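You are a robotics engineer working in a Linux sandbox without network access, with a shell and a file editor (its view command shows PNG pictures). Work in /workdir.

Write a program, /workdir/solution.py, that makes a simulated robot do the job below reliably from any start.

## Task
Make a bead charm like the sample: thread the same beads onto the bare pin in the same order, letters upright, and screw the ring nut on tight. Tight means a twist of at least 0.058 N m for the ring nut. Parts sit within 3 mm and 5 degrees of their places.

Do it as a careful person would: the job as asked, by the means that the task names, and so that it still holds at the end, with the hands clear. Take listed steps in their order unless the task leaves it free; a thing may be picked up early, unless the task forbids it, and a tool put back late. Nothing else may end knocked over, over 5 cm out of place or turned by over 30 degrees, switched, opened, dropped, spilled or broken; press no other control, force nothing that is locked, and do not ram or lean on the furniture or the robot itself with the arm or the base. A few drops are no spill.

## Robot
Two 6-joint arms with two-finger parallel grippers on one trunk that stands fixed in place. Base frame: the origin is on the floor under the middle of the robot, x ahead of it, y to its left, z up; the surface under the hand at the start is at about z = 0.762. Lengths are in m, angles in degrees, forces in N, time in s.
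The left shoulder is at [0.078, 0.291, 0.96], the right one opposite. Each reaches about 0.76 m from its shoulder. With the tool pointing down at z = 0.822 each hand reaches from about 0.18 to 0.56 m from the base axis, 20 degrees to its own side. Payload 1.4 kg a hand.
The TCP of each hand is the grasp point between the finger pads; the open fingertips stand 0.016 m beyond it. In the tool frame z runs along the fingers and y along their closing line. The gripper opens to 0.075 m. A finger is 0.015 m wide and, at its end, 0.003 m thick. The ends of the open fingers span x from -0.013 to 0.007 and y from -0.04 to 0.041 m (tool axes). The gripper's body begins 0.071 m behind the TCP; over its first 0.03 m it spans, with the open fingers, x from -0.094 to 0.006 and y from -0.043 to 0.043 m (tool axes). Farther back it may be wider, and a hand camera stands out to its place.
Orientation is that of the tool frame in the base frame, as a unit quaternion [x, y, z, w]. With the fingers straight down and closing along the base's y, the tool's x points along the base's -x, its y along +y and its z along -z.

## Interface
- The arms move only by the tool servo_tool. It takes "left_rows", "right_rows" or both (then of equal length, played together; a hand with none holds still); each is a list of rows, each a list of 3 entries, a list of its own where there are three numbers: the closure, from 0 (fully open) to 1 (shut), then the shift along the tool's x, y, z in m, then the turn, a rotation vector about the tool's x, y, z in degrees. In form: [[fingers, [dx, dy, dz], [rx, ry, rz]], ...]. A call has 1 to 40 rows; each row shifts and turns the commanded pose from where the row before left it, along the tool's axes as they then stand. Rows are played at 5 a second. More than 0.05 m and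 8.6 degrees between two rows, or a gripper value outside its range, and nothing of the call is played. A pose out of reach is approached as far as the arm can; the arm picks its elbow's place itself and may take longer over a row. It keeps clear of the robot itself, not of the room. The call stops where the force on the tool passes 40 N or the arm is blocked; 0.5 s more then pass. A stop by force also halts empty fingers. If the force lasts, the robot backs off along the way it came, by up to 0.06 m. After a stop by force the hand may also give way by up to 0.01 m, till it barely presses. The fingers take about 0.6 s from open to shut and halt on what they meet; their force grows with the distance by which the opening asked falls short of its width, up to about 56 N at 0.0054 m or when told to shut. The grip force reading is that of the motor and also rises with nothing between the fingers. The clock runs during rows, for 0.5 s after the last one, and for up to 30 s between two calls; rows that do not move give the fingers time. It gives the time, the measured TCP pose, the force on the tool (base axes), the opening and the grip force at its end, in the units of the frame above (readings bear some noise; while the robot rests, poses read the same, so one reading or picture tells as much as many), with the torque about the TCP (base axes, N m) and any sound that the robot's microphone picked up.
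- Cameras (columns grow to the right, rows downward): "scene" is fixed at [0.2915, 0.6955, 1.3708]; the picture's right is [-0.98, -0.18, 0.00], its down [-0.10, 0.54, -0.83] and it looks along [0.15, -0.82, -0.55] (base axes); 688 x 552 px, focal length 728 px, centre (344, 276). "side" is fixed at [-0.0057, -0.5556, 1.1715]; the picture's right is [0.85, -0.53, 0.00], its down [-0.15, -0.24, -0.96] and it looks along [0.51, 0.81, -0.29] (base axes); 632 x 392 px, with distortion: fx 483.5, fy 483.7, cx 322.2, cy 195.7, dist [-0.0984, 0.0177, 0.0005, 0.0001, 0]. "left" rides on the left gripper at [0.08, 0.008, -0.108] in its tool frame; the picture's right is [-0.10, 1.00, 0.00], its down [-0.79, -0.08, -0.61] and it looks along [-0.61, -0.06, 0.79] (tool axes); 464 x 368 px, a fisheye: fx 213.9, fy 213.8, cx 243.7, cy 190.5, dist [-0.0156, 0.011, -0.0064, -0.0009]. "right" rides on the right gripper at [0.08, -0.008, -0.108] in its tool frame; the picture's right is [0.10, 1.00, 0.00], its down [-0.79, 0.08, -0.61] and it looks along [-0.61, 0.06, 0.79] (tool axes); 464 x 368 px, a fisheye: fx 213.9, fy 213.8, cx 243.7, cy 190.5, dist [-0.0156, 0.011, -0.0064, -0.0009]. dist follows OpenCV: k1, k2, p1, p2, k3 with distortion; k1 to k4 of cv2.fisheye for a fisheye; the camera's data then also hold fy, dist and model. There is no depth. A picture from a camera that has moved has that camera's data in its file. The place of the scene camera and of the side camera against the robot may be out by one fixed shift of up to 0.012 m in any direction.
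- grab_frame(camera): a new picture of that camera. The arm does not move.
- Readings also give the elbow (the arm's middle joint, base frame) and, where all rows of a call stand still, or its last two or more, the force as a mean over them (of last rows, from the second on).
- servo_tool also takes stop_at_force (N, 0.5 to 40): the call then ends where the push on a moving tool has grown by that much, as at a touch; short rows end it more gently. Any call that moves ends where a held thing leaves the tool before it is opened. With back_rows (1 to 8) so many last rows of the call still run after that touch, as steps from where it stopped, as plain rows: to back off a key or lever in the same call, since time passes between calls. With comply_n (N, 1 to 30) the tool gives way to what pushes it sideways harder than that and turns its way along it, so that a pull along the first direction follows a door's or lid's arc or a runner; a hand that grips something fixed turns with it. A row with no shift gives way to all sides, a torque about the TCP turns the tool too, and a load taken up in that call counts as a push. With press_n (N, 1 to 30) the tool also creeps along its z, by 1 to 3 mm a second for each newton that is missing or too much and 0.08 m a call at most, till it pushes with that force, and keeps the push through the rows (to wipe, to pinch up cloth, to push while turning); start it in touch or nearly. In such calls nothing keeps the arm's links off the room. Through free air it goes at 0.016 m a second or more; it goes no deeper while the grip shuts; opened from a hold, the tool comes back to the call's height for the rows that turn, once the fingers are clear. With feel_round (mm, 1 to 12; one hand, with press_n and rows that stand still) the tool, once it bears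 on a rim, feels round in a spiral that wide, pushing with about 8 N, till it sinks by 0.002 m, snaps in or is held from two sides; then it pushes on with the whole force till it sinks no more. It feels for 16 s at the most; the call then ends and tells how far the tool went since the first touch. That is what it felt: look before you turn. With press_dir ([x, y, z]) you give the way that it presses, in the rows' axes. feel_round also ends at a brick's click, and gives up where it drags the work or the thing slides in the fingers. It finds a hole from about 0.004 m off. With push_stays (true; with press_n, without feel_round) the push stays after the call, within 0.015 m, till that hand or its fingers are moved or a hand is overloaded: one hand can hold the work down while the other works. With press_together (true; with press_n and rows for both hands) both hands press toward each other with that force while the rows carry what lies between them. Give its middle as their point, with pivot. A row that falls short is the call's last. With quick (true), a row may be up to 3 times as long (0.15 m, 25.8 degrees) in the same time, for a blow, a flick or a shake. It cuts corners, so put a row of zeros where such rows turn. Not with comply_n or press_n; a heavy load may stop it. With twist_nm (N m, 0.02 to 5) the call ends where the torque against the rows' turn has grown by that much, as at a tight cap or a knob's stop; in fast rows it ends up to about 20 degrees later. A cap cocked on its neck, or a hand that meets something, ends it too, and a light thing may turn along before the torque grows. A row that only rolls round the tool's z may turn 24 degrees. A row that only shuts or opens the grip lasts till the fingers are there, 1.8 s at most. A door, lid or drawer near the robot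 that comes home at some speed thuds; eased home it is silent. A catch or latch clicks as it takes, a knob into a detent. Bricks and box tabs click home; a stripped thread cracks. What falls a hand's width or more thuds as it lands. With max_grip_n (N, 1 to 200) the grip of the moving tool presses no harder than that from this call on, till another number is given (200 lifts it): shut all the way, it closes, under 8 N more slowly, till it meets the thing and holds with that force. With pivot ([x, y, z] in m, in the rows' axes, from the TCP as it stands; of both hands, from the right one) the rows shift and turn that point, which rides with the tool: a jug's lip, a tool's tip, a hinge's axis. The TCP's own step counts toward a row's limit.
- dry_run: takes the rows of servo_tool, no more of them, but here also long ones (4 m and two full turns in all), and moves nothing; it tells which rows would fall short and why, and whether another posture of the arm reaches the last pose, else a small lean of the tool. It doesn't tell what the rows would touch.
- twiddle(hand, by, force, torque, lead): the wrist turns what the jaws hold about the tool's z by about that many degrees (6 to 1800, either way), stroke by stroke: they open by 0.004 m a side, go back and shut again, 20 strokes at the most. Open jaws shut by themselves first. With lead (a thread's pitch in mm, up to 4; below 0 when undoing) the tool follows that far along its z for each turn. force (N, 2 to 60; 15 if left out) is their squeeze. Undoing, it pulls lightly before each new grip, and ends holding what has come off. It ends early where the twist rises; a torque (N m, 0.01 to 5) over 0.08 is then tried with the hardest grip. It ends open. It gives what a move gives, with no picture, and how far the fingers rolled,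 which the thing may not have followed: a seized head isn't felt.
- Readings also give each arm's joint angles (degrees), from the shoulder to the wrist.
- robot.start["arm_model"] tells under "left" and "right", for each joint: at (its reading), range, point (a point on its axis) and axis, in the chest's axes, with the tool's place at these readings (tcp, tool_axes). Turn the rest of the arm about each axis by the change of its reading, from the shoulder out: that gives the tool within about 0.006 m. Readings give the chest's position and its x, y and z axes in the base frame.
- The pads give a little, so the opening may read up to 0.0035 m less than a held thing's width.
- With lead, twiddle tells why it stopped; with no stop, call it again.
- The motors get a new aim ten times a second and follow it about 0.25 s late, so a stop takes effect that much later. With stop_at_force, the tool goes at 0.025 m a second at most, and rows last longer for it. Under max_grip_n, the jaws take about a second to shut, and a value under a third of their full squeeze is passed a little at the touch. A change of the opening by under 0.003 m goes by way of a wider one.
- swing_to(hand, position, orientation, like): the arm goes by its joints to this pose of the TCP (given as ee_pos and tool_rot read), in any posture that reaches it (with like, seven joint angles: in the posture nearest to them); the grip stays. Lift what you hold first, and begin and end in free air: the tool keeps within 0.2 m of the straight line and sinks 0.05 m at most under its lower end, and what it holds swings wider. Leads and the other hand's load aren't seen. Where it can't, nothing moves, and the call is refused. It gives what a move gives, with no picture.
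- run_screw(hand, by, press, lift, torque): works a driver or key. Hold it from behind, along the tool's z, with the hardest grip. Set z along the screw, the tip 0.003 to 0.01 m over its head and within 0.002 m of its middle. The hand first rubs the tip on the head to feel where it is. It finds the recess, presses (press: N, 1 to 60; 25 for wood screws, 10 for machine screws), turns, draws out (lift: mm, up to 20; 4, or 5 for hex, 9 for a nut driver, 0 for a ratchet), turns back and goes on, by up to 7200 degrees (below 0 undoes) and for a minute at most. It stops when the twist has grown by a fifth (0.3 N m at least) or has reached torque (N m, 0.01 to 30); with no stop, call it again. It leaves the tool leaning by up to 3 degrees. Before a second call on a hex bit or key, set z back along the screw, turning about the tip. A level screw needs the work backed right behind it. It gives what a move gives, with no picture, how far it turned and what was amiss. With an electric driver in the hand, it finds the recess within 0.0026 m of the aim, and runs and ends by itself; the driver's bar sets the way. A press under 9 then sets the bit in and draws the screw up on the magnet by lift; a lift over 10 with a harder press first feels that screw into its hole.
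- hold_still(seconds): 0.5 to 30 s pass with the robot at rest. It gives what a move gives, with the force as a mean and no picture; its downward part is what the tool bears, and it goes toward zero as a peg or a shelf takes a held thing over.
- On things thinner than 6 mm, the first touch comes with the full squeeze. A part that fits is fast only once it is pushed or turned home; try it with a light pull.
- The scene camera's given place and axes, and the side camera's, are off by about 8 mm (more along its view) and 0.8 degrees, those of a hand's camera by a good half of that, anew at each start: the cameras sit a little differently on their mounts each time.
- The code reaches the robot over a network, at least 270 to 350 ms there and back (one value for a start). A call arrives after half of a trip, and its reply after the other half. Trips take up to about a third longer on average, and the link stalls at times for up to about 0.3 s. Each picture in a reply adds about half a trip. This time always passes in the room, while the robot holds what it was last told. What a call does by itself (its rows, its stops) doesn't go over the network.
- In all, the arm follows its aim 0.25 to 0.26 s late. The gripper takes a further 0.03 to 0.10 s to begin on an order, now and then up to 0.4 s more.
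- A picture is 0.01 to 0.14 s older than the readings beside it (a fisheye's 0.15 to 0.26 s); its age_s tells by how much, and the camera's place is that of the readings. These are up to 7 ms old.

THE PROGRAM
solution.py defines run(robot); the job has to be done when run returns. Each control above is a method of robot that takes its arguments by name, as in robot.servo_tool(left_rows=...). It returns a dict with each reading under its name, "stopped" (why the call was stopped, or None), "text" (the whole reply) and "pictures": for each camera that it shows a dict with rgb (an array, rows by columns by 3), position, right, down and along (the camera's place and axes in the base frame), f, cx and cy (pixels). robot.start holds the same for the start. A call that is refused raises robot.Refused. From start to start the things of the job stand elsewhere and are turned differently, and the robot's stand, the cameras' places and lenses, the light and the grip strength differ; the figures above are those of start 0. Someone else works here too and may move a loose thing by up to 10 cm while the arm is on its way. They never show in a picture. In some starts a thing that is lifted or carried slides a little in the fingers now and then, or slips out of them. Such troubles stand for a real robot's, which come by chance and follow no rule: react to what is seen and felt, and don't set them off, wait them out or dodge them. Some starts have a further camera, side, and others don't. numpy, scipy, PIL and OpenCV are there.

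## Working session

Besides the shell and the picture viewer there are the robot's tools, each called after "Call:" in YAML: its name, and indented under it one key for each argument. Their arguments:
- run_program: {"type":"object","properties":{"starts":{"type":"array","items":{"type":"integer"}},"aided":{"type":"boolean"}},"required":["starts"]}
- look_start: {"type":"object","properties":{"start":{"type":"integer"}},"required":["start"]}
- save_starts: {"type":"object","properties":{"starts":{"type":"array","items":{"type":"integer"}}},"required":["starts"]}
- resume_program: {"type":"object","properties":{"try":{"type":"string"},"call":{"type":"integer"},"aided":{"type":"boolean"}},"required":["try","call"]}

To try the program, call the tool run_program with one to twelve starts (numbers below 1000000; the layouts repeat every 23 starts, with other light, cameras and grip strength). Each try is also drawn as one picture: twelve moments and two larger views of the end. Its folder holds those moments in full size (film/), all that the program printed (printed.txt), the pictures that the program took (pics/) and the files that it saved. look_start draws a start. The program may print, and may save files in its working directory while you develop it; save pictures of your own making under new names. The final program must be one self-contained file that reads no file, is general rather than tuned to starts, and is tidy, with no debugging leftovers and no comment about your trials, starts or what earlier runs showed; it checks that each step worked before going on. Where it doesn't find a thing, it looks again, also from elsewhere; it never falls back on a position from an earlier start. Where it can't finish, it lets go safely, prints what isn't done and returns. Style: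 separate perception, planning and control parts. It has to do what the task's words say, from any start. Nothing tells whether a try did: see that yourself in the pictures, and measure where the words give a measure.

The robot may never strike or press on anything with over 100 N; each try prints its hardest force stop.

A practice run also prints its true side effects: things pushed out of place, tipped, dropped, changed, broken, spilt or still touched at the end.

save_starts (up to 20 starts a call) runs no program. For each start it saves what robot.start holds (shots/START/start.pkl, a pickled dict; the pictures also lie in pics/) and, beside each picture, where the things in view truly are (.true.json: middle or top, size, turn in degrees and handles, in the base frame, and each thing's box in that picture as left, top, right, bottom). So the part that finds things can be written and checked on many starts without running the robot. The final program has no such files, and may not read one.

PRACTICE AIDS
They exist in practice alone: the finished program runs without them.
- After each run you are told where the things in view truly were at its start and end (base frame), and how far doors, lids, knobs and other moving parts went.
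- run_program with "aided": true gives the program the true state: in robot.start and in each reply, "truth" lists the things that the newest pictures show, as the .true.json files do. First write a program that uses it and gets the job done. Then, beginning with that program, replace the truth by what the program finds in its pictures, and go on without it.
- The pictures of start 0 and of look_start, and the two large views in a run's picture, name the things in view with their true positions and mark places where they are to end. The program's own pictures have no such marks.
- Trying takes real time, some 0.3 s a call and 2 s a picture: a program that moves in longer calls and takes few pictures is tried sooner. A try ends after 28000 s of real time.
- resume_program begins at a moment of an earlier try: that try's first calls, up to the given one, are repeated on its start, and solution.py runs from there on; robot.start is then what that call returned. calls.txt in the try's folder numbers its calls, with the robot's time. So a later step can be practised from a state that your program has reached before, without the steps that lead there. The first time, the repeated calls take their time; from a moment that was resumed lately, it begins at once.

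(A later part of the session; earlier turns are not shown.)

```bash
cd /workdir && cat src/60_job.py
```

```text
# ======================================================================================
# The job
# ======================================================================================

class Unfinished(Exception):
    """The job can't be finished."""


class Job:
    # For the left hand: x, y, azimuth, lean and finger opening; the varied openings serve to calibrate the camera
    SURVEY = [(0.30, 0.28, -10, 10, 75 * MM), (0.30, 0.10, -20, 14, 30 * MM), (0.42, 0.08, -5, 35, 75 * MM),
              (0.38, 0.15, 30, 32, 10 * MM), (0.46, 0.30, -5, 35, 50 * MM), (0.44, 0.28, -65, 35, 75 * MM)]
    WIDE_SURVEY = [(0.28, 0.20, -50, 10, FULL_OPENING), (0.36, 0.05, -40, 20, FULL_OPENING), (0.50, 0.10, -10, 25, FULL_OPENING),
                   (0.42, 0.20, 50, 20, FULL_OPENING), (0.42, 0.38, 20, 20, FULL_OPENING), (0.30, 0.36, 60, 15, FULL_OPENING)]
    ATTEMPTS, PECKS, STROKES = 10, 16, 45
    CARRY_GRIP, TWIST_GRIP = 25, 12

    def __init__(self, robot):
        self.robot, self.scene = robot, Scene()
        self.hands = [Hand(robot, side, self.scene.gauge) for side in SIDES]
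        self.arms = [hand.model for hand in self.hands]
        self.hits, self.last_seen, self.tried_grasps = {hand: [] for hand in self.hands}, {}, []
        self.order, self.is_tight = None, False

    def do(self):
        self.survey()
        for kind in self.order:
            self.add(kind)
            self.scene.stack.append(kind)
        self.tighten(self.add(RING_NUT))
        self.check_charm()

    # ---- Getting about

    def hand_of(self, arm):
        return self.hands[self.arms.index(arm)]

    def travel(self, hand, joints):
        route = [joints]
        if self.scene.clutter is not None:
            opening = max(hand.opening, FULL_OPENING * (1 - hand.closure))
            route = plan_route(hand.model, Obstacles(self.scene), hand.joints, joints, opening, hand.load.ball if hand.load else None)
        self.heed(hand.travel(route))
        if norm(hand.pose.p - hand.model.hand(joints).p) > 30 * MM:
            raise Setback("the arm was held back")

    @staticmethod
    def heed(stopped):
        if stopped:
            raise Setback(stopped)

    def park(self, hand):
        joints = hand.model.joints(Pose(np.array([0.28, 0.32 * SIDES[hand.side], CRUISE_Z]), tool_frame(0, 15)))
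        if np.abs(hand.joints - joints).max() > 6:
            self.travel(hand, joints)

    def go(self, hand, pose):
        """Take a hand to a pose, with the other hand out of the way."""
        for other in self.hands:
            if other is not hand:
                self.park(other)
        self.travel(hand, hand.model.joints(pose))

    def look(self, hand):
        shot = hand.shoot()
        self.scene.take_in([shot])
        hand.play = shot.play
        return shot

    # ---- Looking round

    def sweep(self, hand, stations):
        shots, side = [], SIDES[hand.side]
        for x, y, azimuth, lean, opening in stations:
            hand.aim_fingers(opening)
            self.go(hand, Pose(np.array([x, side * y, CRUISE_Z]), tool_frame(side * azimuth, lean)))
            shots.append(hand.shoot())
        return shots

    def look_at(self, point, slope, count):
        """Shots of a point from several sides."""
        shots = []
        for arm, pose in islice(plan_views(self.arms, Obstacles(self.scene), point, slope), count):
            hand = self.hand_of(arm)
            hand.aim_fingers(FULL_OPENING)
            self.go(hand, pose)
            shots.append(self.look(hand))
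        return shots

    def survey(self):
        """Calibrate the cameras, find the pin and the parts, and read the sample."""
        scene, shots = self.scene, []
        for hand in self.hands:
            if hand.pose.p[2] < CRUISE_Z - 30 * MM:
                self.heed(hand.move(Pose(np.r_[hand.pose.p[:2], CRUISE_Z], tool_frame(hand.joints[0], 32))))
        for hand in self.hands:
            own = self.sweep(hand, self.SURVEY)
            hand.model.mount = fit_mount([shot.view for shot in own], hand.model.mount)
            for shot in own:
                shot.refresh()
            shots += own
        if not scene.survey(shots):
            shots += [shot for hand in self.hands for shot in self.sweep(hand, self.WIDE_SURVEY)]
            if not scene.survey(shots):
                raise Unfinished("the bare pin wasn't found")
        order, evidence = read_stack([shot.view for shot in shots], scene.sample)
        if evidence < 0.1 or len(set(order)) < len(order):
            shots += self.look_at(scene.sample + STACK_LENGTH / 2 * UP, 25, 3)
            scene.sample = find_sample([shot.view for shot in shots])
            order, evidence = read_stack([shot.view for shot in shots], scene.sample)
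        if evidence < -0.1:
            raise Unfinished("the sample couldn't be read")
        self.order = order

    def locate(self, kind):
        """A part on the table; if none is known, it is sought where it last was, and then everywhere."""
        searches = [lambda: self.look_at(self.last_seen[kind], 55, 3)] * (kind in self.last_seen)
        searches += [lambda stations=stations: [shot for hand in self.hands for shot in self.sweep(hand, stations)]
                     for stations in (self.SURVEY, self.WIDE_SURVEY)]
        for search in searches:
            if self.scene.find(kind):
                break
            shots = search()
            self.scene.take_in(shots)
            self.scene.discover(shots, 2)
            if not self.scene.find(kind):
                self.scene.discover(shots, 1, [HUES[kind.colour]])
        if not self.scene.find(kind):
            raise Unfinished(f"the {kind} wasn't found")
        return self.scene.find(kind)

    # ---- Picking up and putting down

    def approach(self, kind):
        """Bring a hand over a part, and make sure there of what it is and how it lies."""
        scene, grasp = self.scene, None
        for _ in range(self.ATTEMPTS):
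            thing = self.locate(kind)
            self.last_seen[kind] = thing.mark.place
            grasp = grasp or plan_grasp(self.arms, scene, thing, None, self.tried_grasps)
            hand = self.hand_of(grasp.arm)
            hand.aim_fingers(grasp.opening)
            self.tried_grasps.append(grasp)
            self.go(hand, grasp.pose.shifted(LOOK_HEIGHT * UP))
            shot = self.look(hand)
            scene.inspect(shot, thing)
            if thing is not scene.find(kind):
                scene.discover([shot], 1, [thing.hue])
                grasp = None
                continue
            hand.play = shot.play
            planned = self.tried_grasps.pop()
            grasp = plan_grasp(self.arms, scene, thing, planned, self.tried_grasps)
            if planned.likeness(grasp.arm, grasp.pose) > 0.2:
                self.tried_grasps.append(grasp)
                return hand, thing, grasp
        raise Setback(f"no steady view of the {kind}")

    def follow_up(self, hand, thing):
        shot = self.look(hand)
        shows = self.scene.follow_up(shot, thing)
        hand.play = shot.play
        return shows

    def pick(self, kind):
        hand, thing, grasp = self.approach(kind)
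        hand.aim_fingers(grasp.opening)
        self.heed(hand.move(grasp.pose.shifted(NEAR_HEIGHT * UP), speed=0.5))
        hand.nudge(np.zeros(3), grasp.pose.p + NEAR_HEIGHT * UP, 1.5 * MM, 3 * MM)
        if not self.follow_up(hand, thing) and sight_costs(hand.model, Obstacles(self.scene, thing), hand.pose[None], thing.pose.p) < 2:
            raise Setback(f"the {kind} is no longer between the fingers")
        grasp = grasp.brought_to(thing)
        self.heed(hand.move(grasp.pose.shifted(2 * MM * UP), speed=0.2))
        hand.nudge(np.zeros(3), grasp.pose.p + MM * UP, 1.5 * MM, 2 * MM)
        self.follow_up(hand, thing)
        grasp = grasp.brought_to(thing)
        hand.nudge(np.zeros(3), grasp.pose.p, 1.2 * MM, 1.0 * MM)
        if hand.bears_down and hand.pose.p[2] - grasp.pose.p[2] > (1 + len(self.tried_grasps)) * MM:
            raise Setback(f"the fingers can't get down to the {kind}")
        hand.ease_off()
        hand.set_fingers(0, rows=6, max_grip_n=self.CARRY_GRIP)
        hand.load = Load(kind, gripped(kind.shape, hand.pose.inverse() @ thing.pose), grasp)
        self.scene.things.remove(thing)
        self.check_load(hand)
        self.heed(hand.move(hand.pose.shifted(50 * MM * UP), speed=0.5))
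        self.check_load(hand, doubt_turn=True)
        self.tried_grasps.clear()
        return hand

    def check_load(self, hand, doubt_turn=False):
        """See how the load sits in the fingers now; gives the shot."""
        if not hand.holds:
            raise Setback(f"the {hand.load.kind} isn't held as it should be")
        load, shot = hand.load, hand.shoot()
        if load.grasp.is_square:
            load.inside = right_way_up(load.kind.shape, see_held(shot, load.kind, load.inside, doubt_turn))
        return shot

    def let_go(self, hand):
        """Open the fingers and lift them clear."""
        hand.set_fingers(max(hand.load.grasp.opening, hand.opening + 8 * MM))
        hand.load = None
        hand.move(hand.pose.shifted(40 * MM * UP), speed=0.5)

    def set_down(self, hand):
        load, scene = hand.load, self.scene
        pose = plan_set_down(hand.model, scene, load.kind.shape, load.inside, hand.pose.p)
        self.go(hand, pose.shifted(LOOK_HEIGHT * UP))
        self.look(hand)
        self.heed(hand.move(pose.shifted(4 * MM * UP), speed=0.3))
        hand.nudge(np.zeros(3), pose.p, 5 * MM, MM)
        scene.note_put_down(load.kind, hand.pose @ load.inside)
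        self.let_go(hand)

    def recover(self):
        """Get the hands empty and clear after a setback."""
        for hand in self.hands:
            if hand.load:
                self.last_seen[hand.load.kind] = np.r_[hand.pose.p[:2], Scene.BEAD_Z]
            if hand.load and hand.opening > 2 * MM and hand.pose.p[2] > TABLE_Z + 35 * MM:
                hand.move(hand.pose.shifted(30 * MM * UP), speed=0.3)
                try:
                    self.set_down(hand)
                except Setback:
                    pass
            if hand.load:
                self.let_go(hand)
            elif hand.pose.p[2] < CRUISE_Z - 60 * MM:
                hand.move(hand.pose.shifted(30 * MM * UP), speed=0.5)

    # ---- Threading

    def add(self, kind):
        """Get one more part onto the pin."""
        was_at_pin = None
        for _ in range(self.ATTEMPTS):
            try:
                if was_at_pin and self.is_on_pin(was_at_pin, kind):
                    return was_at_pin
                was_at_pin, hand = None, self.pick(kind)
                if not hand.load.grasp.is_square or self.plan_threading(hand)[1] > REGRASP_COST + 8:
                    self.set_down(hand)
                    continue
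                self.bring_to_pin(hand)
                was_at_pin = hand
                self.thread(hand)
                if kind is RING_NUT:
                    self.start_nut(hand)
                    return hand
                self.drop_bead(hand)
            except Setback:
                if was_at_pin and was_at_pin.load and was_at_pin.holds:
                    was_at_pin = None
                self.recover()
        raise Unfinished(f"the {kind} couldn't be put on the pin")

    def plan_threading(self, hand):
        scene, load = self.scene, hand.load
        return plan_threading(hand.model, Obstacles(scene, scene.tip), scene.tip.place, load.kind.shape, load.inside)

    def hover(self, hand, azimuth, height, reach=5 * MM):
        """Hold the load upright over the pin and look at both; tells whether the pin showed."""
        self.heed(hand.move(hover_pose(hand.load, self.scene.tip.place + height * UP, azimuth), speed=0.6))
        shot = self.check_load(hand)
        self.scene.take_in([shot])
        return self.settle_on_pin(hand, shot, reach)

    def settle_on_pin(self, hand, shot, reach):
        shows = self.scene.sight_tip(shot, reach)
        self.scene.gauge.adjust([shot], (20, 8, 4))
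        hand.play = shot.play
        return shows

    def depth_on_pin(self, hand):
        """How far the load's foot is below the pin's tip."""
        shot = self.check_load(hand)
        if hand.load.kind is RING_NUT:
            self.settle_on_pin(hand, shot, 7 * MM)
        return self.scene.tip.place[2] - hand.pose.apply(hand.load.foot)[2]

    def bring_to_pin(self, hand):
        """Carry the load over the pin; a hand that is new there first looks at the tip from both sides."""
        pose, _ = self.plan_threading(hand)
        self.go(hand, pose.shifted(35 * MM * UP))
        for swing in (0,) if self.hits[hand] else (35, -35, 0):
            self.hover(hand, azimuth_of(pose) + swing, 20 * MM, 9 * MM)

    def thread(self, hand):
        """Set the load down on the pin's tip, a little elsewhere each time, until the pin goes into its hole."""
        scene, load, azimuth = self.scene, hand.load, azimuth_of(hand.pose)
        search = HoleSearch(azimuth, self.hits[hand])
        for _ in range(self.PECKS):
            if not self.hover(hand, azimuth, 13 * MM) and not self.hover(hand, azimuth, 20 * MM, 10 * MM):
                raise Setback("the pin's tip doesn't show")
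            hand.nudge(load.foot, scene.tip.place + search.best() + 6 * MM * UP, 0.6 * MM, 2.5 * MM)
            tried = hand.pose.apply(load.foot) - scene.tip.place
            hand.sink(load.foot, PIN_TIP_Z - 8 * MM)
            if self.has_entered(hand):
                self.hits[hand].append(tried)
                return
            search.missed(tried)
        raise Setback("the pin doesn't go into the hole")

    def has_entered(self, hand):
        """Whether the pin is in the load's hole; a bead is then lowered far enough to be let go."""
        depth = self.depth_on_pin(hand)
        if hand.load.kind is RING_NUT or depth < 2.5 * MM:
            return depth > 2.5 * MM
        for _ in range(2):
            if depth < THREAD_LENGTH - 2 * MM:
                hand.sink(hand.load.foot, PIN_TIP_Z - THREAD_LENGTH - MM)
                depth = self.depth_on_pin(hand)
        return depth > 7 * MM and norm((hand.pose.apply(hand.load.foot) - self.scene.tip.place)[:2]) < 9 * MM

    def jog(self, hand, width):
        """Tap a bead from both sides, to free it from the shoulder below the pin's thread."""
        middle, opening = hand.pose, hand.opening
        hand.set_fingers(width + 3 * MM, rows=2)
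        for side in (1, -1, 0):
            hand.move(middle.shifted(side * 4 * MM * middle.R[:, 1]), speed=0.1)
        hand.set_fingers(opening, rows=2)

    def drop_bead(self, hand):
        """Let a threaded bead slide down the pin."""
        kind, tip = hand.load.kind, self.scene.tip.place
        hand.set_fingers(hand.load.grasp.opening)
        for _ in range(5):
            view = hand.shoot().view
            if stack_evidence([view], kind, tip - THREAD_LENGTH * UP) < 0.05 or find_pin_tip(view, tip, 4 * MM)[1] > 0.7:
                break
            self.jog(hand, kind.shape.width)
        self.last_seen[kind] = np.r_[tip[:2], Scene.BEAD_Z]
        self.let_go(hand)

    def is_on_pin(self, hand, kind):
        """Look whether a part that has left the hand now sits on top of the stack."""
        scene = self.scene
        azimuth = heading(scene.tip.place - hand.linkage.base)
        self.go(hand, Pose(scene.tip.place + 40 * MM * UP - 55 * MM * level(azimuth), tool_frame(azimuth, 22)))
        shot = self.look(hand)
        if kind is RING_NUT:
            scene.nut_height = NUT_SET_Z
            if scene.see_nut(shot) is None:
                scene.nut_height = None
            return bool(scene.nut_height)
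        return (stack_evidence([shot.view], kind, scene.stack_top) > 0.1
                or stack_evidence([shot.view for shot in self.look_at(scene.stack_top, 30, 2)], kind, scene.stack_top) > 0)

    # ---- The nut

    def ring(self):
        return np.r_[self.scene.tip.place[:2], self.scene.nut_height] + RING_MIDDLE

    def twist(self, hand, by, speed, torque):
        """Turn the hand clockwise about the pin; gives why it stopped early, or None."""
        angles = -np.linspace(0, by, 30)[1:]
        swings = Pose(self.ring() + np.outer(angles / 360, THREAD_PITCH * UP), turn(UP, angles))
        poses = swings @ hand.pose.shifted(-self.ring())
        return hand.follow(hand.model.joints(poses), speed=speed, twist_nm=torque)

    def start_nut(self, hand):
        """Turn the nut onto the thread as far as the wrist goes before letting go of it."""
        self.scene.nut_height = NUT_SET_Z
        low, _ = plan_strokes(hand.model, Obstacles(self.scene, self.scene.tip), self.ring())
        self.twist(hand, np.clip(azimuth_of(hand.pose) - low, 5, 45), 0.5, 0.15)
        hand.set_fingers(STROKE_OPENING)
        hand.load = None

    def face_ring(self, hand, azimuth):
        """Swing the open hand round the nut and look; gives the azimuth, modulo 180, of the ring's plane."""
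        hand.follow(hand.model.joints(stroke_pose(self.ring(), np.linspace(azimuth_of(hand.pose), azimuth, 30))))
        shot = self.look(hand)
        self.settle_on_pin(hand, shot, 5 * MM)
        ring = self.scene.see_nut(shot)
        if ring is None:
            raise Unfinished("the nut doesn't show on the pin")
        return ring

    def tighten(self, hand):
        """Turn the nut stroke by stroke, until it sits on the beads and twice stands up to the twist."""
        low, high = plan_strokes(hand.model, Obstacles(self.scene, self.scene.tip), self.ring())
        ring, wary, refusals = self.face_ring(hand, high), 0, 0
        for _ in range(self.STROKES):
            lag = (ring - high + 15) % 180 - 15
            start = high if lag < 60 or (lag < 100 and not wary) else high + lag - 180
            if abs(azimuth_of(hand.pose) - start) > 8:
                ring = self.face_ring(hand, start)
            hand.nudge(np.zeros(3), stroke_pose(self.ring(), azimuth_of(hand.pose)).p, 1.2 * MM, 1.5 * MM)
            hand.set_fingers(0, rows=5, max_grip_n=self.TWIST_GRIP)
            gripping, start = hand.opening > 2 * MM, azimuth_of(hand.pose)
            stopped = self.twist(hand, min(start - low, 40 if wary else 180), 0.25 if wary else 0.6, 0.2 if wary else 0.15)
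            end, opening = azimuth_of(hand.pose), hand.opening
            hand.set_fingers(STROKE_OPENING, rows=3)
            before, ring = ring, self.face_ring(hand, high)
            advance = (before - ring + 30) % 180 - 30
            balked = "torque" in (stopped or "") or wrap(advance - (start - end), 180) < -25
            refusals = refusals + 1 if gripping and wary and balked and advance < 25 else 0
            wary = 3 if balked else max(wary - 1, 0)
            if refusals >= 2 and self.scene.nut_height + NUT.foot[2] < self.scene.stack_top[2] + 2.5 * MM:
                self.is_tight = True
                break
        hand.move(hand.pose.shifted(50 * MM * UP), speed=0.5)
        if not self.is_tight:
            raise Unfinished("the nut didn't come tight")

    # ---- The end

    def check_charm(self):
        foot = np.r_[self.scene.tip.place[:2], PIN_FOOT_Z]
        made, _ = read_stack([shot.view for shot in self.look_at(foot + STACK_LENGTH / 2 * UP, 25, 2)], foot)
        if made != self.order:
            raise Unfinished("the charm doesn't look like the sample: " + ", ".join(map(str, made)))

    def clear_hands(self):
        for hand in self.hands:
            try:
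                self.park(hand)
            except Setback as setback:
                print(f"The {hand.side} hand stopped short of its resting place: {setback}")

    def undone(self):
        if self.order is None:
            return ["the whole charm"]
        steps = [f"put on the {kind}" for kind in self.order[len(self.scene.stack):] + [RING_NUT] * (not self.scene.nut_height)]
        return steps + ["tighten the nut"] * (not self.is_tight)


def run(robot):
    job = Job(robot)
    try:
        job.do()
        print("The charm is made and its nut is tight.")
    except (Unfinished, Setback, robot.Refused) as trouble:
        job.recover()
        print(f"Stopped: {trouble}. Not done: {'; '.join(job.undone()) or 'the final check'}.")
    job.clear_hands()
```

```bash
cd /workdir && cat src/50_control.py src/40_plan.py
```

```text
# ======================================================================================
# Control
# ======================================================================================

def read_pose(reply, side):
    return Pose(np.array(reply[f"{side}_ee_pos"]), Rotation.from_quat(reply[f"{side}_tool_rot"]).as_matrix())


class Setback(Exception):
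    """A step has failed in a way that a new attempt may mend."""


@dataclass(eq=False)
class Load:
    """A part in a hand: its pose in the tool's axes and the grasp that took it."""
    kind: Kind
    inside: Pose
    grasp: Grasp

    @property
    def foot(self):
        return self.inside.apply(self.kind.shape.foot)

    @property
    def ball(self):
        return np.r_[self.inside.p, self.kind.shape.radius]


class Hand:
    """Moves one hand to true poses, making up for the arm's errors and for the friction in its joints."""
    FRICTION = np.array([0.17, 0.8, 0.55, 0.85, 0.45, 0.3])
    SLACK = np.array([0.12, 0.7, 0.3, 0.6, 0.3, 0.2])
    ROW_SHIFT, ROW_TURN, CALL_ROWS = 0.04, 7.0, 40
    TOUCH = 5.5

    def __init__(self, robot, side, gauge):
        self.robot, self.side, self.gauge = robot, side, gauge
        start = robot.start
        self.linkage = Linkage(np.array(start["chest position"]) + (0.06, 0.3 * SIDES[side], 0))
        camera = View(start["pictures"][side], FULL_OPENING).pose
        self.model = gauge.add_arm(self.linkage, read_pose(start, side).inverse() @ camera)
        self.reply = start
        self.joints = self.linkage.joints(read_pose(start, side))
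        self.lead = np.zeros(6)
        self.play = np.zeros(6)
        self.closure = 0.0
        self.load = None

    @property
    def pose(self):
        return self.model.hand(self.joints, self.play)

    @property
    def opening(self):
        return self.reply[f"{self.side}_opening"]

    @property
    def holds(self):
        """Whether the fingers stand as far apart as their load is wide."""
        width = self.load.grasp.width
        if not self.load.grasp.is_square:
            return 2 * MM < self.opening < width + 5 * MM
        return max(width - 5 * MM, 0.5 * width) < self.opening < width + 3 * MM

    @property
    def bears_down(self):
        """Whether the hand presses on something under it."""
        return self.reply[f"{self.side}_contact_force"][2] > self.TOUCH

    def _note(self, reply, commanded):
        """Take in a reply; `lead` is how far each joint's command stands ahead of it."""
        joints = self.linkage.joints(read_pose(reply, self.side))
        self.play = self.play * np.exp(-(joints - self.joints) ** 2 / 15 ** 2)
        self.reply, self.joints = reply, joints
        self.lead = np.clip(commanded - joints, -self.FRICTION, self.FRICTION) * (not reply["stopped"])

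    def _steps(self, commands):
        """The shifts and turns from each joint command to the next, and their lengths in rows."""
        poses = self.linkage.tool(commands)
        steps = poses[:-1].inverse() @ poses[1:]
        turns = to_rotvec(steps.R)
        return steps.p, turns, np.maximum(np.linalg.norm(steps.p, axis=1) / self.ROW_SHIFT,
                                          np.linalg.norm(turns, axis=1) / self.ROW_TURN)

    def _play(self, commands, **options):
        """Send joint commands, one to a row where they fit; gives why the arm stopped early, or None."""
        commands = np.vstack([self.joints + self.lead, commands])
        splits = (self._steps(commands)[2] / 1.15).astype(int) + 1
        commands = np.vstack([commands[0]] + [np.linspace(a, b, n + 1)[1:] for a, b, n in zip(commands, commands[1:], splits)])
        for first in range(0, len(commands) - 1, self.CALL_ROWS):
            chunk = commands[first:first + self.CALL_ROWS + 1]
            rows = [[self.closure, shift.tolist(), rotation.tolist()] for shift, rotation, _ in zip(*self._steps(chunk))]
            reply = self.robot.servo_tool(**{f"{self.side}_rows": rows}, **options)
            self._note(reply, chunk[-1])
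            if reply["stopped"]:
                return reply["stopped"]
        return None

    def follow(self, path, speed=1.0, **options):
        """Run through a dense path of joint readings, easing in and out."""
        path = np.vstack([self.joints, path])
        along = np.r_[0, np.cumsum(self._steps(path)[2] / speed + 1e-9)]
        ramp = [share for share in (0.15, 0.5) if along[-1] > 4 * share]
        shares = np.r_[ramp[1:], np.ones(max(int(np.ceil(along[-1] - sum(ramp + ramp[1:]))), 1)), ramp[::-1]]
        marks = np.r_[0, np.cumsum(shares)] * along[-1] / shares.sum()
        aims = np.column_stack([np.interp(marks, along, column) for column in path.T])
        leads, anchor = [self.lead], aims[0]
        for aim in aims[1:]:
            moved = np.abs(aim - anchor) > 0.15
            leads.append(np.where(moved, np.sign(aim - anchor) * self.FRICTION, leads[-1]))
            anchor = np.where(moved, aim, anchor)
        return self._play((aims + leads)[1:], **options)

    def travel(self, waypoints, **options):
        """Go through waypoints given as joint readings."""
        corners = np.vstack([self.joints, waypoints])
        return self.follow(np.vstack([np.linspace(a, b, 20)[1:] for a, b in zip(corners, corners[1:])]), **options)

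    def move(self, target, **options):
        """Take the hand to a true pose along a straight line."""
        line = self.pose.toward(target, np.linspace(0, 1, 12)[1:])
        return self.follow(self.model.joints(line, self.play), **options)

    def step_joints(self, change, rows=1, **options):
        """Turn some joints a little and leave the others at rest in their friction."""
        slack = self.SLACK * np.sign(change)
        lead = np.where(change * (self.lead - slack) < 0, slack, self.lead)
        return self._play(self.joints + lead + np.linspace(0, change, rows + 1)[1:], **options)

    def nudge(self, point, target, across, along, tries=7):
        """Bring a point that rides with the hand near a target, using as few of the three big joints as will do."""
        weights = 1 / np.array([across, across, along])
        for left in range(tries, -1, -1):
            hand, pivots, axes = self.model.chain(self.joints, self.play)
            error = (target - hand.apply(point)) * weights
            arrived = norm(error[:2]) < 1 and abs(error[2]) < 1
            if arrived or not left or self.bears_down:
                return arrived
            slopes = (np.cross(np.radians(axes), hand.apply(point) - pivots) * weights).T
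            choices = [np.linalg.pinv(slopes * (used + (0, 0, 0))) @ error for used in product((0, 1), repeat=3) if any(used)]
            change = min(choices, key=lambda c: norm(slopes @ c - error) ** 2 + 0.3 * np.sum(np.abs(c) > 1e-6))
            self.step_joints(change.round(6))

    def ease_off(self):
        """Stop pressing on what is under the hand."""
        for _ in range(4):
            if self.bears_down:
                self.step_joints(-0.05 * np.eye(6)[1])

    def sink(self, point, to_height, rows=3):
        """Lower a point that rides with the hand by the shoulder alone, which keeps it on a smooth line."""
        place = self.pose.apply(point)
        angle = np.degrees((place[2] - to_height) / norm((place - self.linkage.base)[:2]))
        return self.step_joints(angle * np.eye(6)[1], rows)

    def aim_fingers(self, opening):
        """Have the fingers go to an opening during the next move."""
        self.closure = float(np.clip(1 - opening / FULL_OPENING, 0, 1))

    def set_fingers(self, opening, rows=4, **options):
        self.aim_fingers(opening)
        self._play([self.joints + self.lead] * rows, **options)

    def shoot(self):
        view = View(self.robot.grab_frame(camera=self.side)["pictures"][self.side], self.opening)
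        shot = Shot(self.model, view, self.joints, self.play)
        shot.refresh()
        return shot


# ======================================================================================
# Planning
# ======================================================================================

def hand_balls(opening):
    """Balls that fill the hand, as rows of x, y, z and radius in tool axes; the finger ends come first."""
    balls = []
    for z, count in ((14, 3), (10, 3), (5, 4), (-1, 4), (-8, 4), (-17, 4), (-28, 4), (-42, 5), (-55, 5)):
        back, thickness = (np.interp(-z * MM, -FINGER_Z, row) for row in (FINGER_BACK, FINGER_THICKNESS))
        radius = thickness / 2 + 0.4 * MM
        balls += [(x, side * (opening + thickness) / 2, z * MM, radius) for side in (1, -1)
                  for x in np.linspace(FINGER_FRONT - radius, back + radius, count)]
    body = [(x, y, -75, 12) for x in np.linspace(-86, -2, 5) for y in (-34, 0, 34)]
    body += [(-44, 0, z, 32) for z in (-105, -135, -170)] + [(-82, 0, -97, 15), (-90, 0, -175, 32), (80, 0, -108, 24)]
    body += [(x, 0, -118, 12) for x in (-4, 16, 36, 56)]
    return np.vstack([balls, MM * np.array(body)])


FINGER_END_BALLS = 28


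class Obstacles:
    """All that stands in the way but one thing: upright posts (x, y, radius, top), and slabs of any outline."""

    def __init__(self, scene, but=None):
        pin, sample_foot = scene.tip.place[:2], scene.sample[:2]
        posts = [(*sample_foot, 50 * MM, TABLE_Z + 28 * MM), (*sample_foot, 15 * MM, TABLE_Z + 213 * MM),
                 (*pin, 34 * MM, TABLE_Z + 18 * MM), (*pin, 13 * MM, COLLAR_Z)]
        if but is not scene.tip:
            posts += [(*pin, 13 * MM, scene.stack_top[2] + NUT.height * bool(scene.nut_height)), (*pin, 4 * MM, PIN_TIP_Z)]
        posts += [(*thing.mark.place[:2], 12 * MM, thing.pose.p[2] + thing.kind.shape.depth(thing.R))
                  for thing in scene.things if thing is not but]
        self.posts = np.float32(posts)
        self.is_tall = self.posts[:, 3] > TABLE_Z + 60 * MM
        x = np.float32(chart_points(0)[..., 0])
        on_table = distance_to((scene.clutter < 0) & (x > x[scene.clutter > 0].min() + 12 * MM))
        is_on_board = isinstance(but, Thing) and scene.ground(but.mark.place) == BOARD_Z
        self.slabs = [(scene.board - MM, BOARD_Z + (-4 if is_on_board else 1) * MM), (on_table - 12 * MM, TABLE_Z + 55 * MM), (x - STAND_FRONT, STAND_TOP)]

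    def gaps(self, centres, radii):
        """The least gap from a set of balls to the tall posts, to the low ones and to each slab."""
        centres = centres.astype(np.float32)
        x, y, z = (centres[..., k, None] for k in range(3))
        beside = np.hypot(x - self.posts[:, 0], y - self.posts[:, 1]) - self.posts[:, 2]
        to_posts = self._distance(beside, z - self.posts[:, 3])
        distances = [to_posts[..., self.is_tall].min(-1), to_posts[..., ~self.is_tall].min(-1)]
        distances += [self._distance(look_up(outline, centres), z[..., 0] - top) for outline, top in self.slabs]
        return np.stack([(distance - radii).min(-1) for distance in distances], -1)

    @staticmethod
    def _distance(beside, above):
        return np.hypot(np.maximum(beside, 0), np.maximum(above, 0)) + np.minimum(np.maximum(beside, above), 0)

    def arm_gaps(self, arm, joints, opening, load=None):
        """Gaps of the finger ends, and of the rest of the arm with its load, for a stack of joint readings."""
        hand, pivots, _ = arm.chain(joints)
        balls = hand_balls(opening)
        if load is not None:
            balls = np.vstack([balls, load])
        links = [pivots[:, 4], pivots[:, 3]] + [pivots[:, 3] + share * (pivots[:, 2] - pivots[:, 3]) for share in (0.2, 0.4, 0.6)]
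        centres = np.concatenate([hand.apply(balls[:, :3]), np.stack(links, 1)], axis=1)
        radii = np.r_[balls[:, 3], [42 * MM] * len(links)]
        ends, rest = np.s_[:FINGER_END_BALLS], np.s_[FINGER_END_BALLS:]
        above_table = (centres[:, rest, 2] - radii[rest]).min(1) - TABLE_Z
        return self.gaps(centres[:, ends], radii[ends]), np.c_[self.gaps(centres[:, rest], radii[rest]), above_table]


def shortfall(value, wanted):
    return np.maximum(1 - value / wanted, 0) ** 2


def plan_route(arm, obstacles, start, goal, opening, load=None):
    """Waypoints in joint readings that lead clear of everything from start to goal."""
    def detours(joints):
        pose = arm.hand(joints)
        azimuth, high = azimuth_of(pose), np.r_[pose.p[:2], max(pose.p[2], CRUISE_Z)]
        poses = [pose.shifted(lift * UP) for lift in (0.05, 0.12)] + [pose.shifted(0.03 * UP - 0.08 * pose.axis)]
        poses += [Pose(high, R) for R in (pose.R, tool_frame(azimuth, 35), tool_frame(joints[0], 55))]
        poses += [Pose(np.r_[(arm.linkage.base + out * level(joints[0]))[:2], z], tool_frame(joints[0], lean))
                  for out, z, lean in ((0.22, CRUISE_Z, 15), (0.35, CRUISE_Z + 0.04, 40))]
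        return [joints] + [q for q in map(arm.joints, poses) if arm.linkage.leeway(q) > 2]

    ends = arm.hand(np.array([start, goal])).p
    gaps_at_ends = np.hstack(obstacles.arm_gaps(arm, np.array([start, goal]), opening, load))

    def cost(a, b):
        span = np.abs(b - a).max()
        path = np.linspace(a, b, int(span / 2) + 2)
        gaps = np.hstack(obstacles.arm_gaps(arm, path, opening, load))
        from_ends = np.linalg.norm(arm.hand(path).p[:, None] - ends, axis=-1)
        wanted = np.minimum((0.8 * gaps_at_ends - MM + 0.2 * from_ends[..., None]).min(1), 45 * MM)
        return span / 100 + np.sum(np.maximum(wanted - gaps, 0).max(0) ** 2) / (7 * MM) ** 2

    direct = cost(start, goal)
    if direct < np.abs(goal - start).max() / 100 + 0.1:
        return [goal]
    firsts = sorted(((cost(start, q), q) for q in detours(start)), key=lambda pair: pair[0])
    lasts = sorted(((cost(q, goal), q) for q in detours(goal)), key=lambda pair: pair[0])
    best, route = direct, [goal]
    for (to_first, first), (from_last, last) in product(firsts, lasts):
        if to_first + from_last + np.abs(last - first).max() / 100 < best:
            total = to_first + cost(first, last) + from_last
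            if total < best:
                best, route = total, [first, last, goal]
    return route


def pinch_point(lean, height):
    """The middle of the pads at so much above their lowest corner, in the axes of a leaning tool."""
    R = tool_frame(0, lean)
    outline = (np.c_[np.r_[FINGER_FRONT, FINGER_FRONT, FINGER_BACK[:5]], np.zeros(7), np.r_[-0.03, FINGER_Z[0], FINGER_Z[:5]]]) @ R.T
    lowest = np.argmin(outline[:, 2])
    z = outline[lowest, 2] + height
    near, far = outline[:lowest + 1][::-1], outline[lowest:]
    return np.array([(np.interp(z, near[:, 2], near[:, 0]) + np.interp(z, far[:, 2], far[:, 0])) / 2, 0, z]) @ R


def posture_costs(arm, obstacles, poses, opening, gap=12 * MM, leeway=5.0):
    """For a stack of hand poses, how near each comes to obstacles, to joint limits and to the other arm's side."""
    joints = arm.joints(poses)
    (ends, rest), left = obstacles.arm_gaps(arm, joints, opening), arm.linkage.leeway(joints)
    across = -np.sign(arm.linkage.base[1]) * (poses.p - 0.15 * poses.axis)[:, 1]
    to_tall = np.minimum(ends[:, 0] + 10 * MM, rest[:, 0])
    risks = (shortfall(ends[:, 1:], 5 * MM).sum(1) + shortfall(rest[:, 1:], gap).sum(1) + 3 * shortfall(to_tall, 30 * MM)
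             + 4 * shortfall(to_tall, 12 * MM) + shortfall(left, leeway) + 5 * (left < 0))
    return 10 * risks + (np.maximum(across - 0.1, 0) / 0.04) ** 2 + (wrap(azimuth_of(poses) - joints[:, 0]) / 130) ** 2


def sight_costs(arm, obstacles, poses, point):
    """For a stack of hand poses, how much stands between the camera and a point."""
    eyes = (poses @ arm.mount).p
    line = point + (eyes - point)[:, None] * np.linspace(0.15, 0.95, 12)[:, None]
    return np.minimum(5 * shortfall(obstacles.gaps(line, 0).min(1), 8 * MM), 15)


def plan_views(arms, obstacles, point, slope, distance=0.22):
    """Arms and hand poses from which a camera looks down on a point at some slope, from ever new sides."""
    azimuths, options = np.arange(-120, 121, 15), []
    R = tool_frame(azimuths, 68 - slope)
    for arm in arms:
        eyes = point + distance * (np.sin(np.radians(slope)) * UP - np.cos(np.radians(slope)) * level(azimuths))
        poses = Pose(eyes - R @ arm.mount.p, R)
        costs = posture_costs(arm, obstacles, poses, FULL_OPENING, 25 * MM) + sight_costs(arm, obstacles, poses, point + 20 * MM * UP)
        options += [(cost, azimuths[k], arm, poses[k]) for k, cost in enumerate(costs) if cost < 20]
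    while options:
        _, azimuth, arm, pose = min(options, key=itemgetter(0))
        options = [option for option in options if abs(option[1] - azimuth) > 40]
        yield arm, pose


def lean_against(hole):
    """How far the fingers lean from a part's own downward direction, given its hole's direction in the tool's axes."""
    return np.degrees(np.arctan2(-hole[..., 0], -hole[..., 2]))


def right_way_up(shape, inside):
    """A held part's pose, taken the other way up where that makes no difference and suits threading."""
    flip = shape.is_round and not -35 < lean_against(inside.axis) <= 145
    return Pose(inside.p, inside.R @ turn(EX, 180 * flip))


def plan_threading(arm, obstacles, tip, shape, inside):
    """The best pose of a hand that holds a part upright with its foot on the pin's tip, and its cost."""
    lean = lean_against(inside.axis)
    parts = Pose(np.tile(tip - shape.foot, (36, 1)), turn(UP, np.arange(0, 360, 10)))
    poses = parts @ inside.inverse()
    costs = posture_costs(arm, obstacles, poses, shape.width + 20 * MM, 25 * MM, 12)
    costs += (wrap(azimuth_of(poses) - heading(tip - arm.linkage.base)) / 40) ** 2
    costs += ((lean - 36) / 22) ** 2 + (max(29 - lean, lean - 80, 0) / 2) ** 2
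    return poses[np.argmin(costs)], costs.min()


def hover_pose(load, point, azimuth):
    """The pose of a hand at some azimuth that holds its load upright with its foot on a point."""
    R = tool_frame(azimuth, lean_against(load.inside.axis))
    R = shortest_turn(R @ load.inside.axis, UP) @ R
    return Pose(point - R @ load.foot, R)


def regrasp_costs(shape, holes):
    """For a part about to be let go with its hole in these directions: the risk of that, and the work then left."""
    tilts = np.degrees(np.arccos(np.clip(np.abs(holes[..., 2]) if shape.is_round else holes[..., 2], -1, 1)))
    points_back = 0 if shape.is_round else (np.degrees(np.arctan2(holes[..., 1], holes[..., 0])) / 80) ** 4
    lying = 6 + points_back + (np.abs(tilts - 90) / 18) ** 4
    return np.minimum((tilts / 18) ** 4, lying if shape is not DISC else np.inf)


LEANS, ROLLS = np.arange(-25, 51, 5), (-20, -10, 0, 10, 20)
SQUARE, REGRASP_COST = 12, 14


def plan_set_down(arm, scene, shape, inside, near):
    """A hand pose that puts a held part down on a free spot, as nearly upright as the hand can."""
    obstacles = Obstacles(scene)
    spots = chart_points(TABLE_Z + 8 * MM)[::8, ::8].reshape(-1, 3)
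    room = np.minimum(np.delete(obstacles.gaps(spots[:, None], 0), 2, axis=1).min(1), np.abs(look_up(scene.board, spots)))
    handy = np.array([0.42, 0.12 * np.sign(arm.linkage.base[1]), spots[0, 2]])
    badness = 20 * shortfall(room, 50 * MM) + np.sum((spots - handy) ** 2 + 0.3 * (spots - near) ** 2, axis=1) / 0.1 ** 2
    azimuths, leans = (grid.ravel() for grid in np.meshgrid(np.arange(-135, 136, 15), LEANS))
    R, options = tool_frame(azimuths, leans), []
    solid = np.vstack([inside.apply(shape.points), finger_sections(shape.width, FINGER_Z).reshape(-1, 3)])
    for spot in np.argsort(badness)[:4]:
        heights = scene.ground(spots[spot]) + MM - (R[:, 2] @ solid.T).min(1)
        poses = Pose(np.c_[(spots[spot] - R @ inside.p)[:, :2], heights], R)
        costs = badness[spot] + posture_costs(arm, obstacles, poses, shape.width + 14 * MM) + regrasp_costs(shape, R @ inside.axis)
        options.append((costs.min(), poses[np.argmin(costs)]))
    return min(options, key=itemgetter(0))[1]


@dataclass(eq=False)
class Grasp:
    """An arm, its hand's pose at a part, the part's pose and its width between the fingers; only a square grasp can thread."""
    arm: ArmModel
    pose: Pose
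    part: Pose
    width: float
    is_square: bool
    cost: float

    @property
    def opening(self):
        return opening_for(self.width)

    def likeness(self, arm, poses):
        """From 0 to 1, how much an arm's poses are like this grasp."""
        turns, shifts = np.linalg.norm(to_rotvec(poses.R @ self.pose.R.T), axis=-1), np.linalg.norm(poses.p - self.pose.p, axis=-1)
        return (arm is self.arm) * np.exp(-(turns / 20) ** 2 - (shifts / (20 * MM)) ** 2)

    def brought_to(self, thing):
        """The same grasp for the part as it is now known to lie."""
        shape = thing.kind.shape
        spin = 0 if shape.is_round else to_rotvec(thing.R @ self.part.R.T)[2]
        handle, new_handle = self.part.apply(shape.handle), thing.pose.apply(shape.handle)
        return replace(self, pose=self.pose.turned(turn(UP, spin), handle).shifted(new_handle - handle), part=thing.pose)


def opening_for(width):
    return max(width + 14 * MM, 22 * MM)


def gripped(shape, inside):
    """How a part lies in the tool's axes once the pads have centred and squared it."""
    if shape.is_round:
        R = tool_frame(0, lean_against(inside.axis)).T
    else:
        R = shortest_turn(max(np.r_[inside.R.T, -inside.R.T], key=itemgetter(1)), EY) @ inside.R
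    handle = inside.apply(shape.handle) * (1, 0, 1)
    return right_way_up(shape, Pose(handle - R @ shape.handle, R))


def closing_lines(shape, R, room):
    """The ways to close the fingers on a part whose handle has so much room under it, cheapest first.

    Each is a cost, an azimuth, a roll, how far the pads reach below the handle, the part's width, and whether the grip is square.
    """
    ways, gripped_points = [], shape.points if shape.wire is None else shape.points[shape.points[:, 2] > -1.5 * MM]
    for azimuth, roll in product(heading(stood_up(R)[:, 0]) + np.arange(0, 360, 10), ROLLS):
        line = tool_frame(azimuth, 0, roll)[:, 1] @ R
        askew = np.degrees(np.arccos(min(norm(line[:2]) if shape.is_round else np.abs(line[:2]).max(), 1)))
        width = np.ptp(gripped_points @ line)
        depth = min(room - 1.7 * MM - opening_for(width) / 2 * np.sin(np.radians(abs(roll))), 0.72 * room, 8.2 * MM)
        cost = (askew / 8) ** 2 if askew < SQUARE else 2 + (min(askew, 30) / 20) ** 2
        cost += (roll / 12) ** 2 + 20 * shortfall(depth, 4.3 * MM) + 7 * (shape is NUT and width > 10 * MM)
        ways.append((cost, azimuth, roll, depth, width, askew < SQUARE))
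    return sorted(ways, key=lambda way: way[0] + REGRASP_COST * (not way[-1]))


LOOK_HEIGHT, NEAR_HEIGHT = 45 * MM, 20 * MM


def plan_grasp(arms, scene, thing, like=None, unlike=()):
    """The cheapest way to take a thing, counting what follows, and staying close to one grasp and away from others."""
    shape, obstacles, at_pin = thing.kind.shape, Obstacles(scene, thing), Obstacles(scene, scene.tip)
    handle, put_downs = thing.pose.apply(shape.handle), tool_frame(np.array([[-110], [110]]), LEANS).reshape(-1, 3, 3)
    leans, heights, best = np.arange(20, 91, 7), (0, NEAR_HEIGHT, LOOK_HEIGHT), None
    threading = {arm: [plan_threading(arm, at_pin, scene.tip.place, shape, Pose(np.zeros(3), tool_frame(0, lean).T))[1]
                       for lean in leans] for arm in arms}
    for (cost, azimuth, roll, depth, width, is_square), arm in product(closing_lines(shape, thing.R, handle[2] - scene.ground(handle)), arms):
        if best and cost + REGRASP_COST * (not is_square) > best.cost:
            break
        R, pinches = tool_frame(azimuth, LEANS, roll), np.array([pinch_point(lean, depth) for lean in LEANS])
        poses = Pose(handle - (R @ pinches[..., None])[..., 0], R)
        holes = np.array([right_way_up(shape, pose.inverse() @ thing.pose).axis for pose in poses])
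        later = REGRASP_COST + regrasp_costs(shape, holes @ put_downs.transpose(0, 2, 1)).min(0)
        at_once = np.interp(lean_against(holes), leans, threading[arm], np.inf, np.inf) if is_square else np.inf
        costs = cost + np.minimum(at_once, later) + np.minimum(((LEANS - 35) / 14) ** 2, 2.5)
        costs += sum(10 * other.likeness(arm, poses) for other in unlike) + (6 - 6 * like.likeness(arm, poses) if like else 0)
        costs += np.mean([sight_costs(arm, obstacles, poses.shifted(z * UP), handle) for z in heights], axis=0)
        costs += np.max([posture_costs(arm, obstacles, poses.shifted(z * UP), opening_for(width)) for z in heights], axis=0)
        if not best or costs.min() < best.cost:
            best = Grasp(arm, poses[np.argmin(costs)], thing.pose, width, is_square, costs.min())
    return best


class HoleSearch:
    """Where to set a part down on the pin's tip next, as a level offset from the best estimate of the right place."""
    OFFSETS = MM * np.mgrid[-9:9.1:0.4, -4:4.1:0.4].reshape(2, -1).T
    SPREAD, CATCH = np.array([2.0, 0.7]) * MM, 1.3 * MM

    def __init__(self, azimuth, earlier_hits):
        usual = np.sum(np.reshape(earlier_hits, (-1, 3)), axis=0) * (1, 1, 0) / (len(earlier_hits) + 0.7)
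        self.offsets = usual + np.c_[self.OFFSETS, np.zeros(len(self.OFFSETS))] @ turn(UP, azimuth).T
        self.odds = (1 + np.sum((self.OFFSETS / self.SPREAD) ** 2, axis=1) / 4) ** -3

    def _caught(self, offset):
        return np.exp(-(np.linalg.norm((self.offsets - offset)[:, :2], axis=1) / self.CATCH) ** 4)

    def best(self):
        return max(self.offsets, key=lambda offset: self._caught(offset) @ self.odds)

    def missed(self, offset):
        self.odds = self.odds * (1 - 0.85 * self._caught(offset))


STROKE_LEAN, STROKE_OPENING = 45, 40 * MM


def stroke_pose(ring, azimuth):
    """The pose of a hand that holds the nut's ring, whose middle is given, from some azimuth."""
    R = tool_frame(azimuth, STROKE_LEAN)
    return Pose(ring - R @ pinch_point(STROKE_LEAN, 8.2 * MM), R)


def plan_strokes(arm, obstacles, ring):
    """The lowest and the highest azimuth between which a hand can swing round the nut."""
    azimuths = np.round(heading(ring - arm.linkage.base)) + np.arange(-80, 81, 2)
    fine = posture_costs(arm, obstacles, stroke_pose(ring, azimuths), STROKE_OPENING, 25 * MM, 8) < 1.5
    runs, count = ndimage.label(fine)
    if not count:
        return azimuths[40], azimuths[40]
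    return azimuths[runs == 1 + np.argmax(np.bincount(runs)[1:])][[0, -1]]
```

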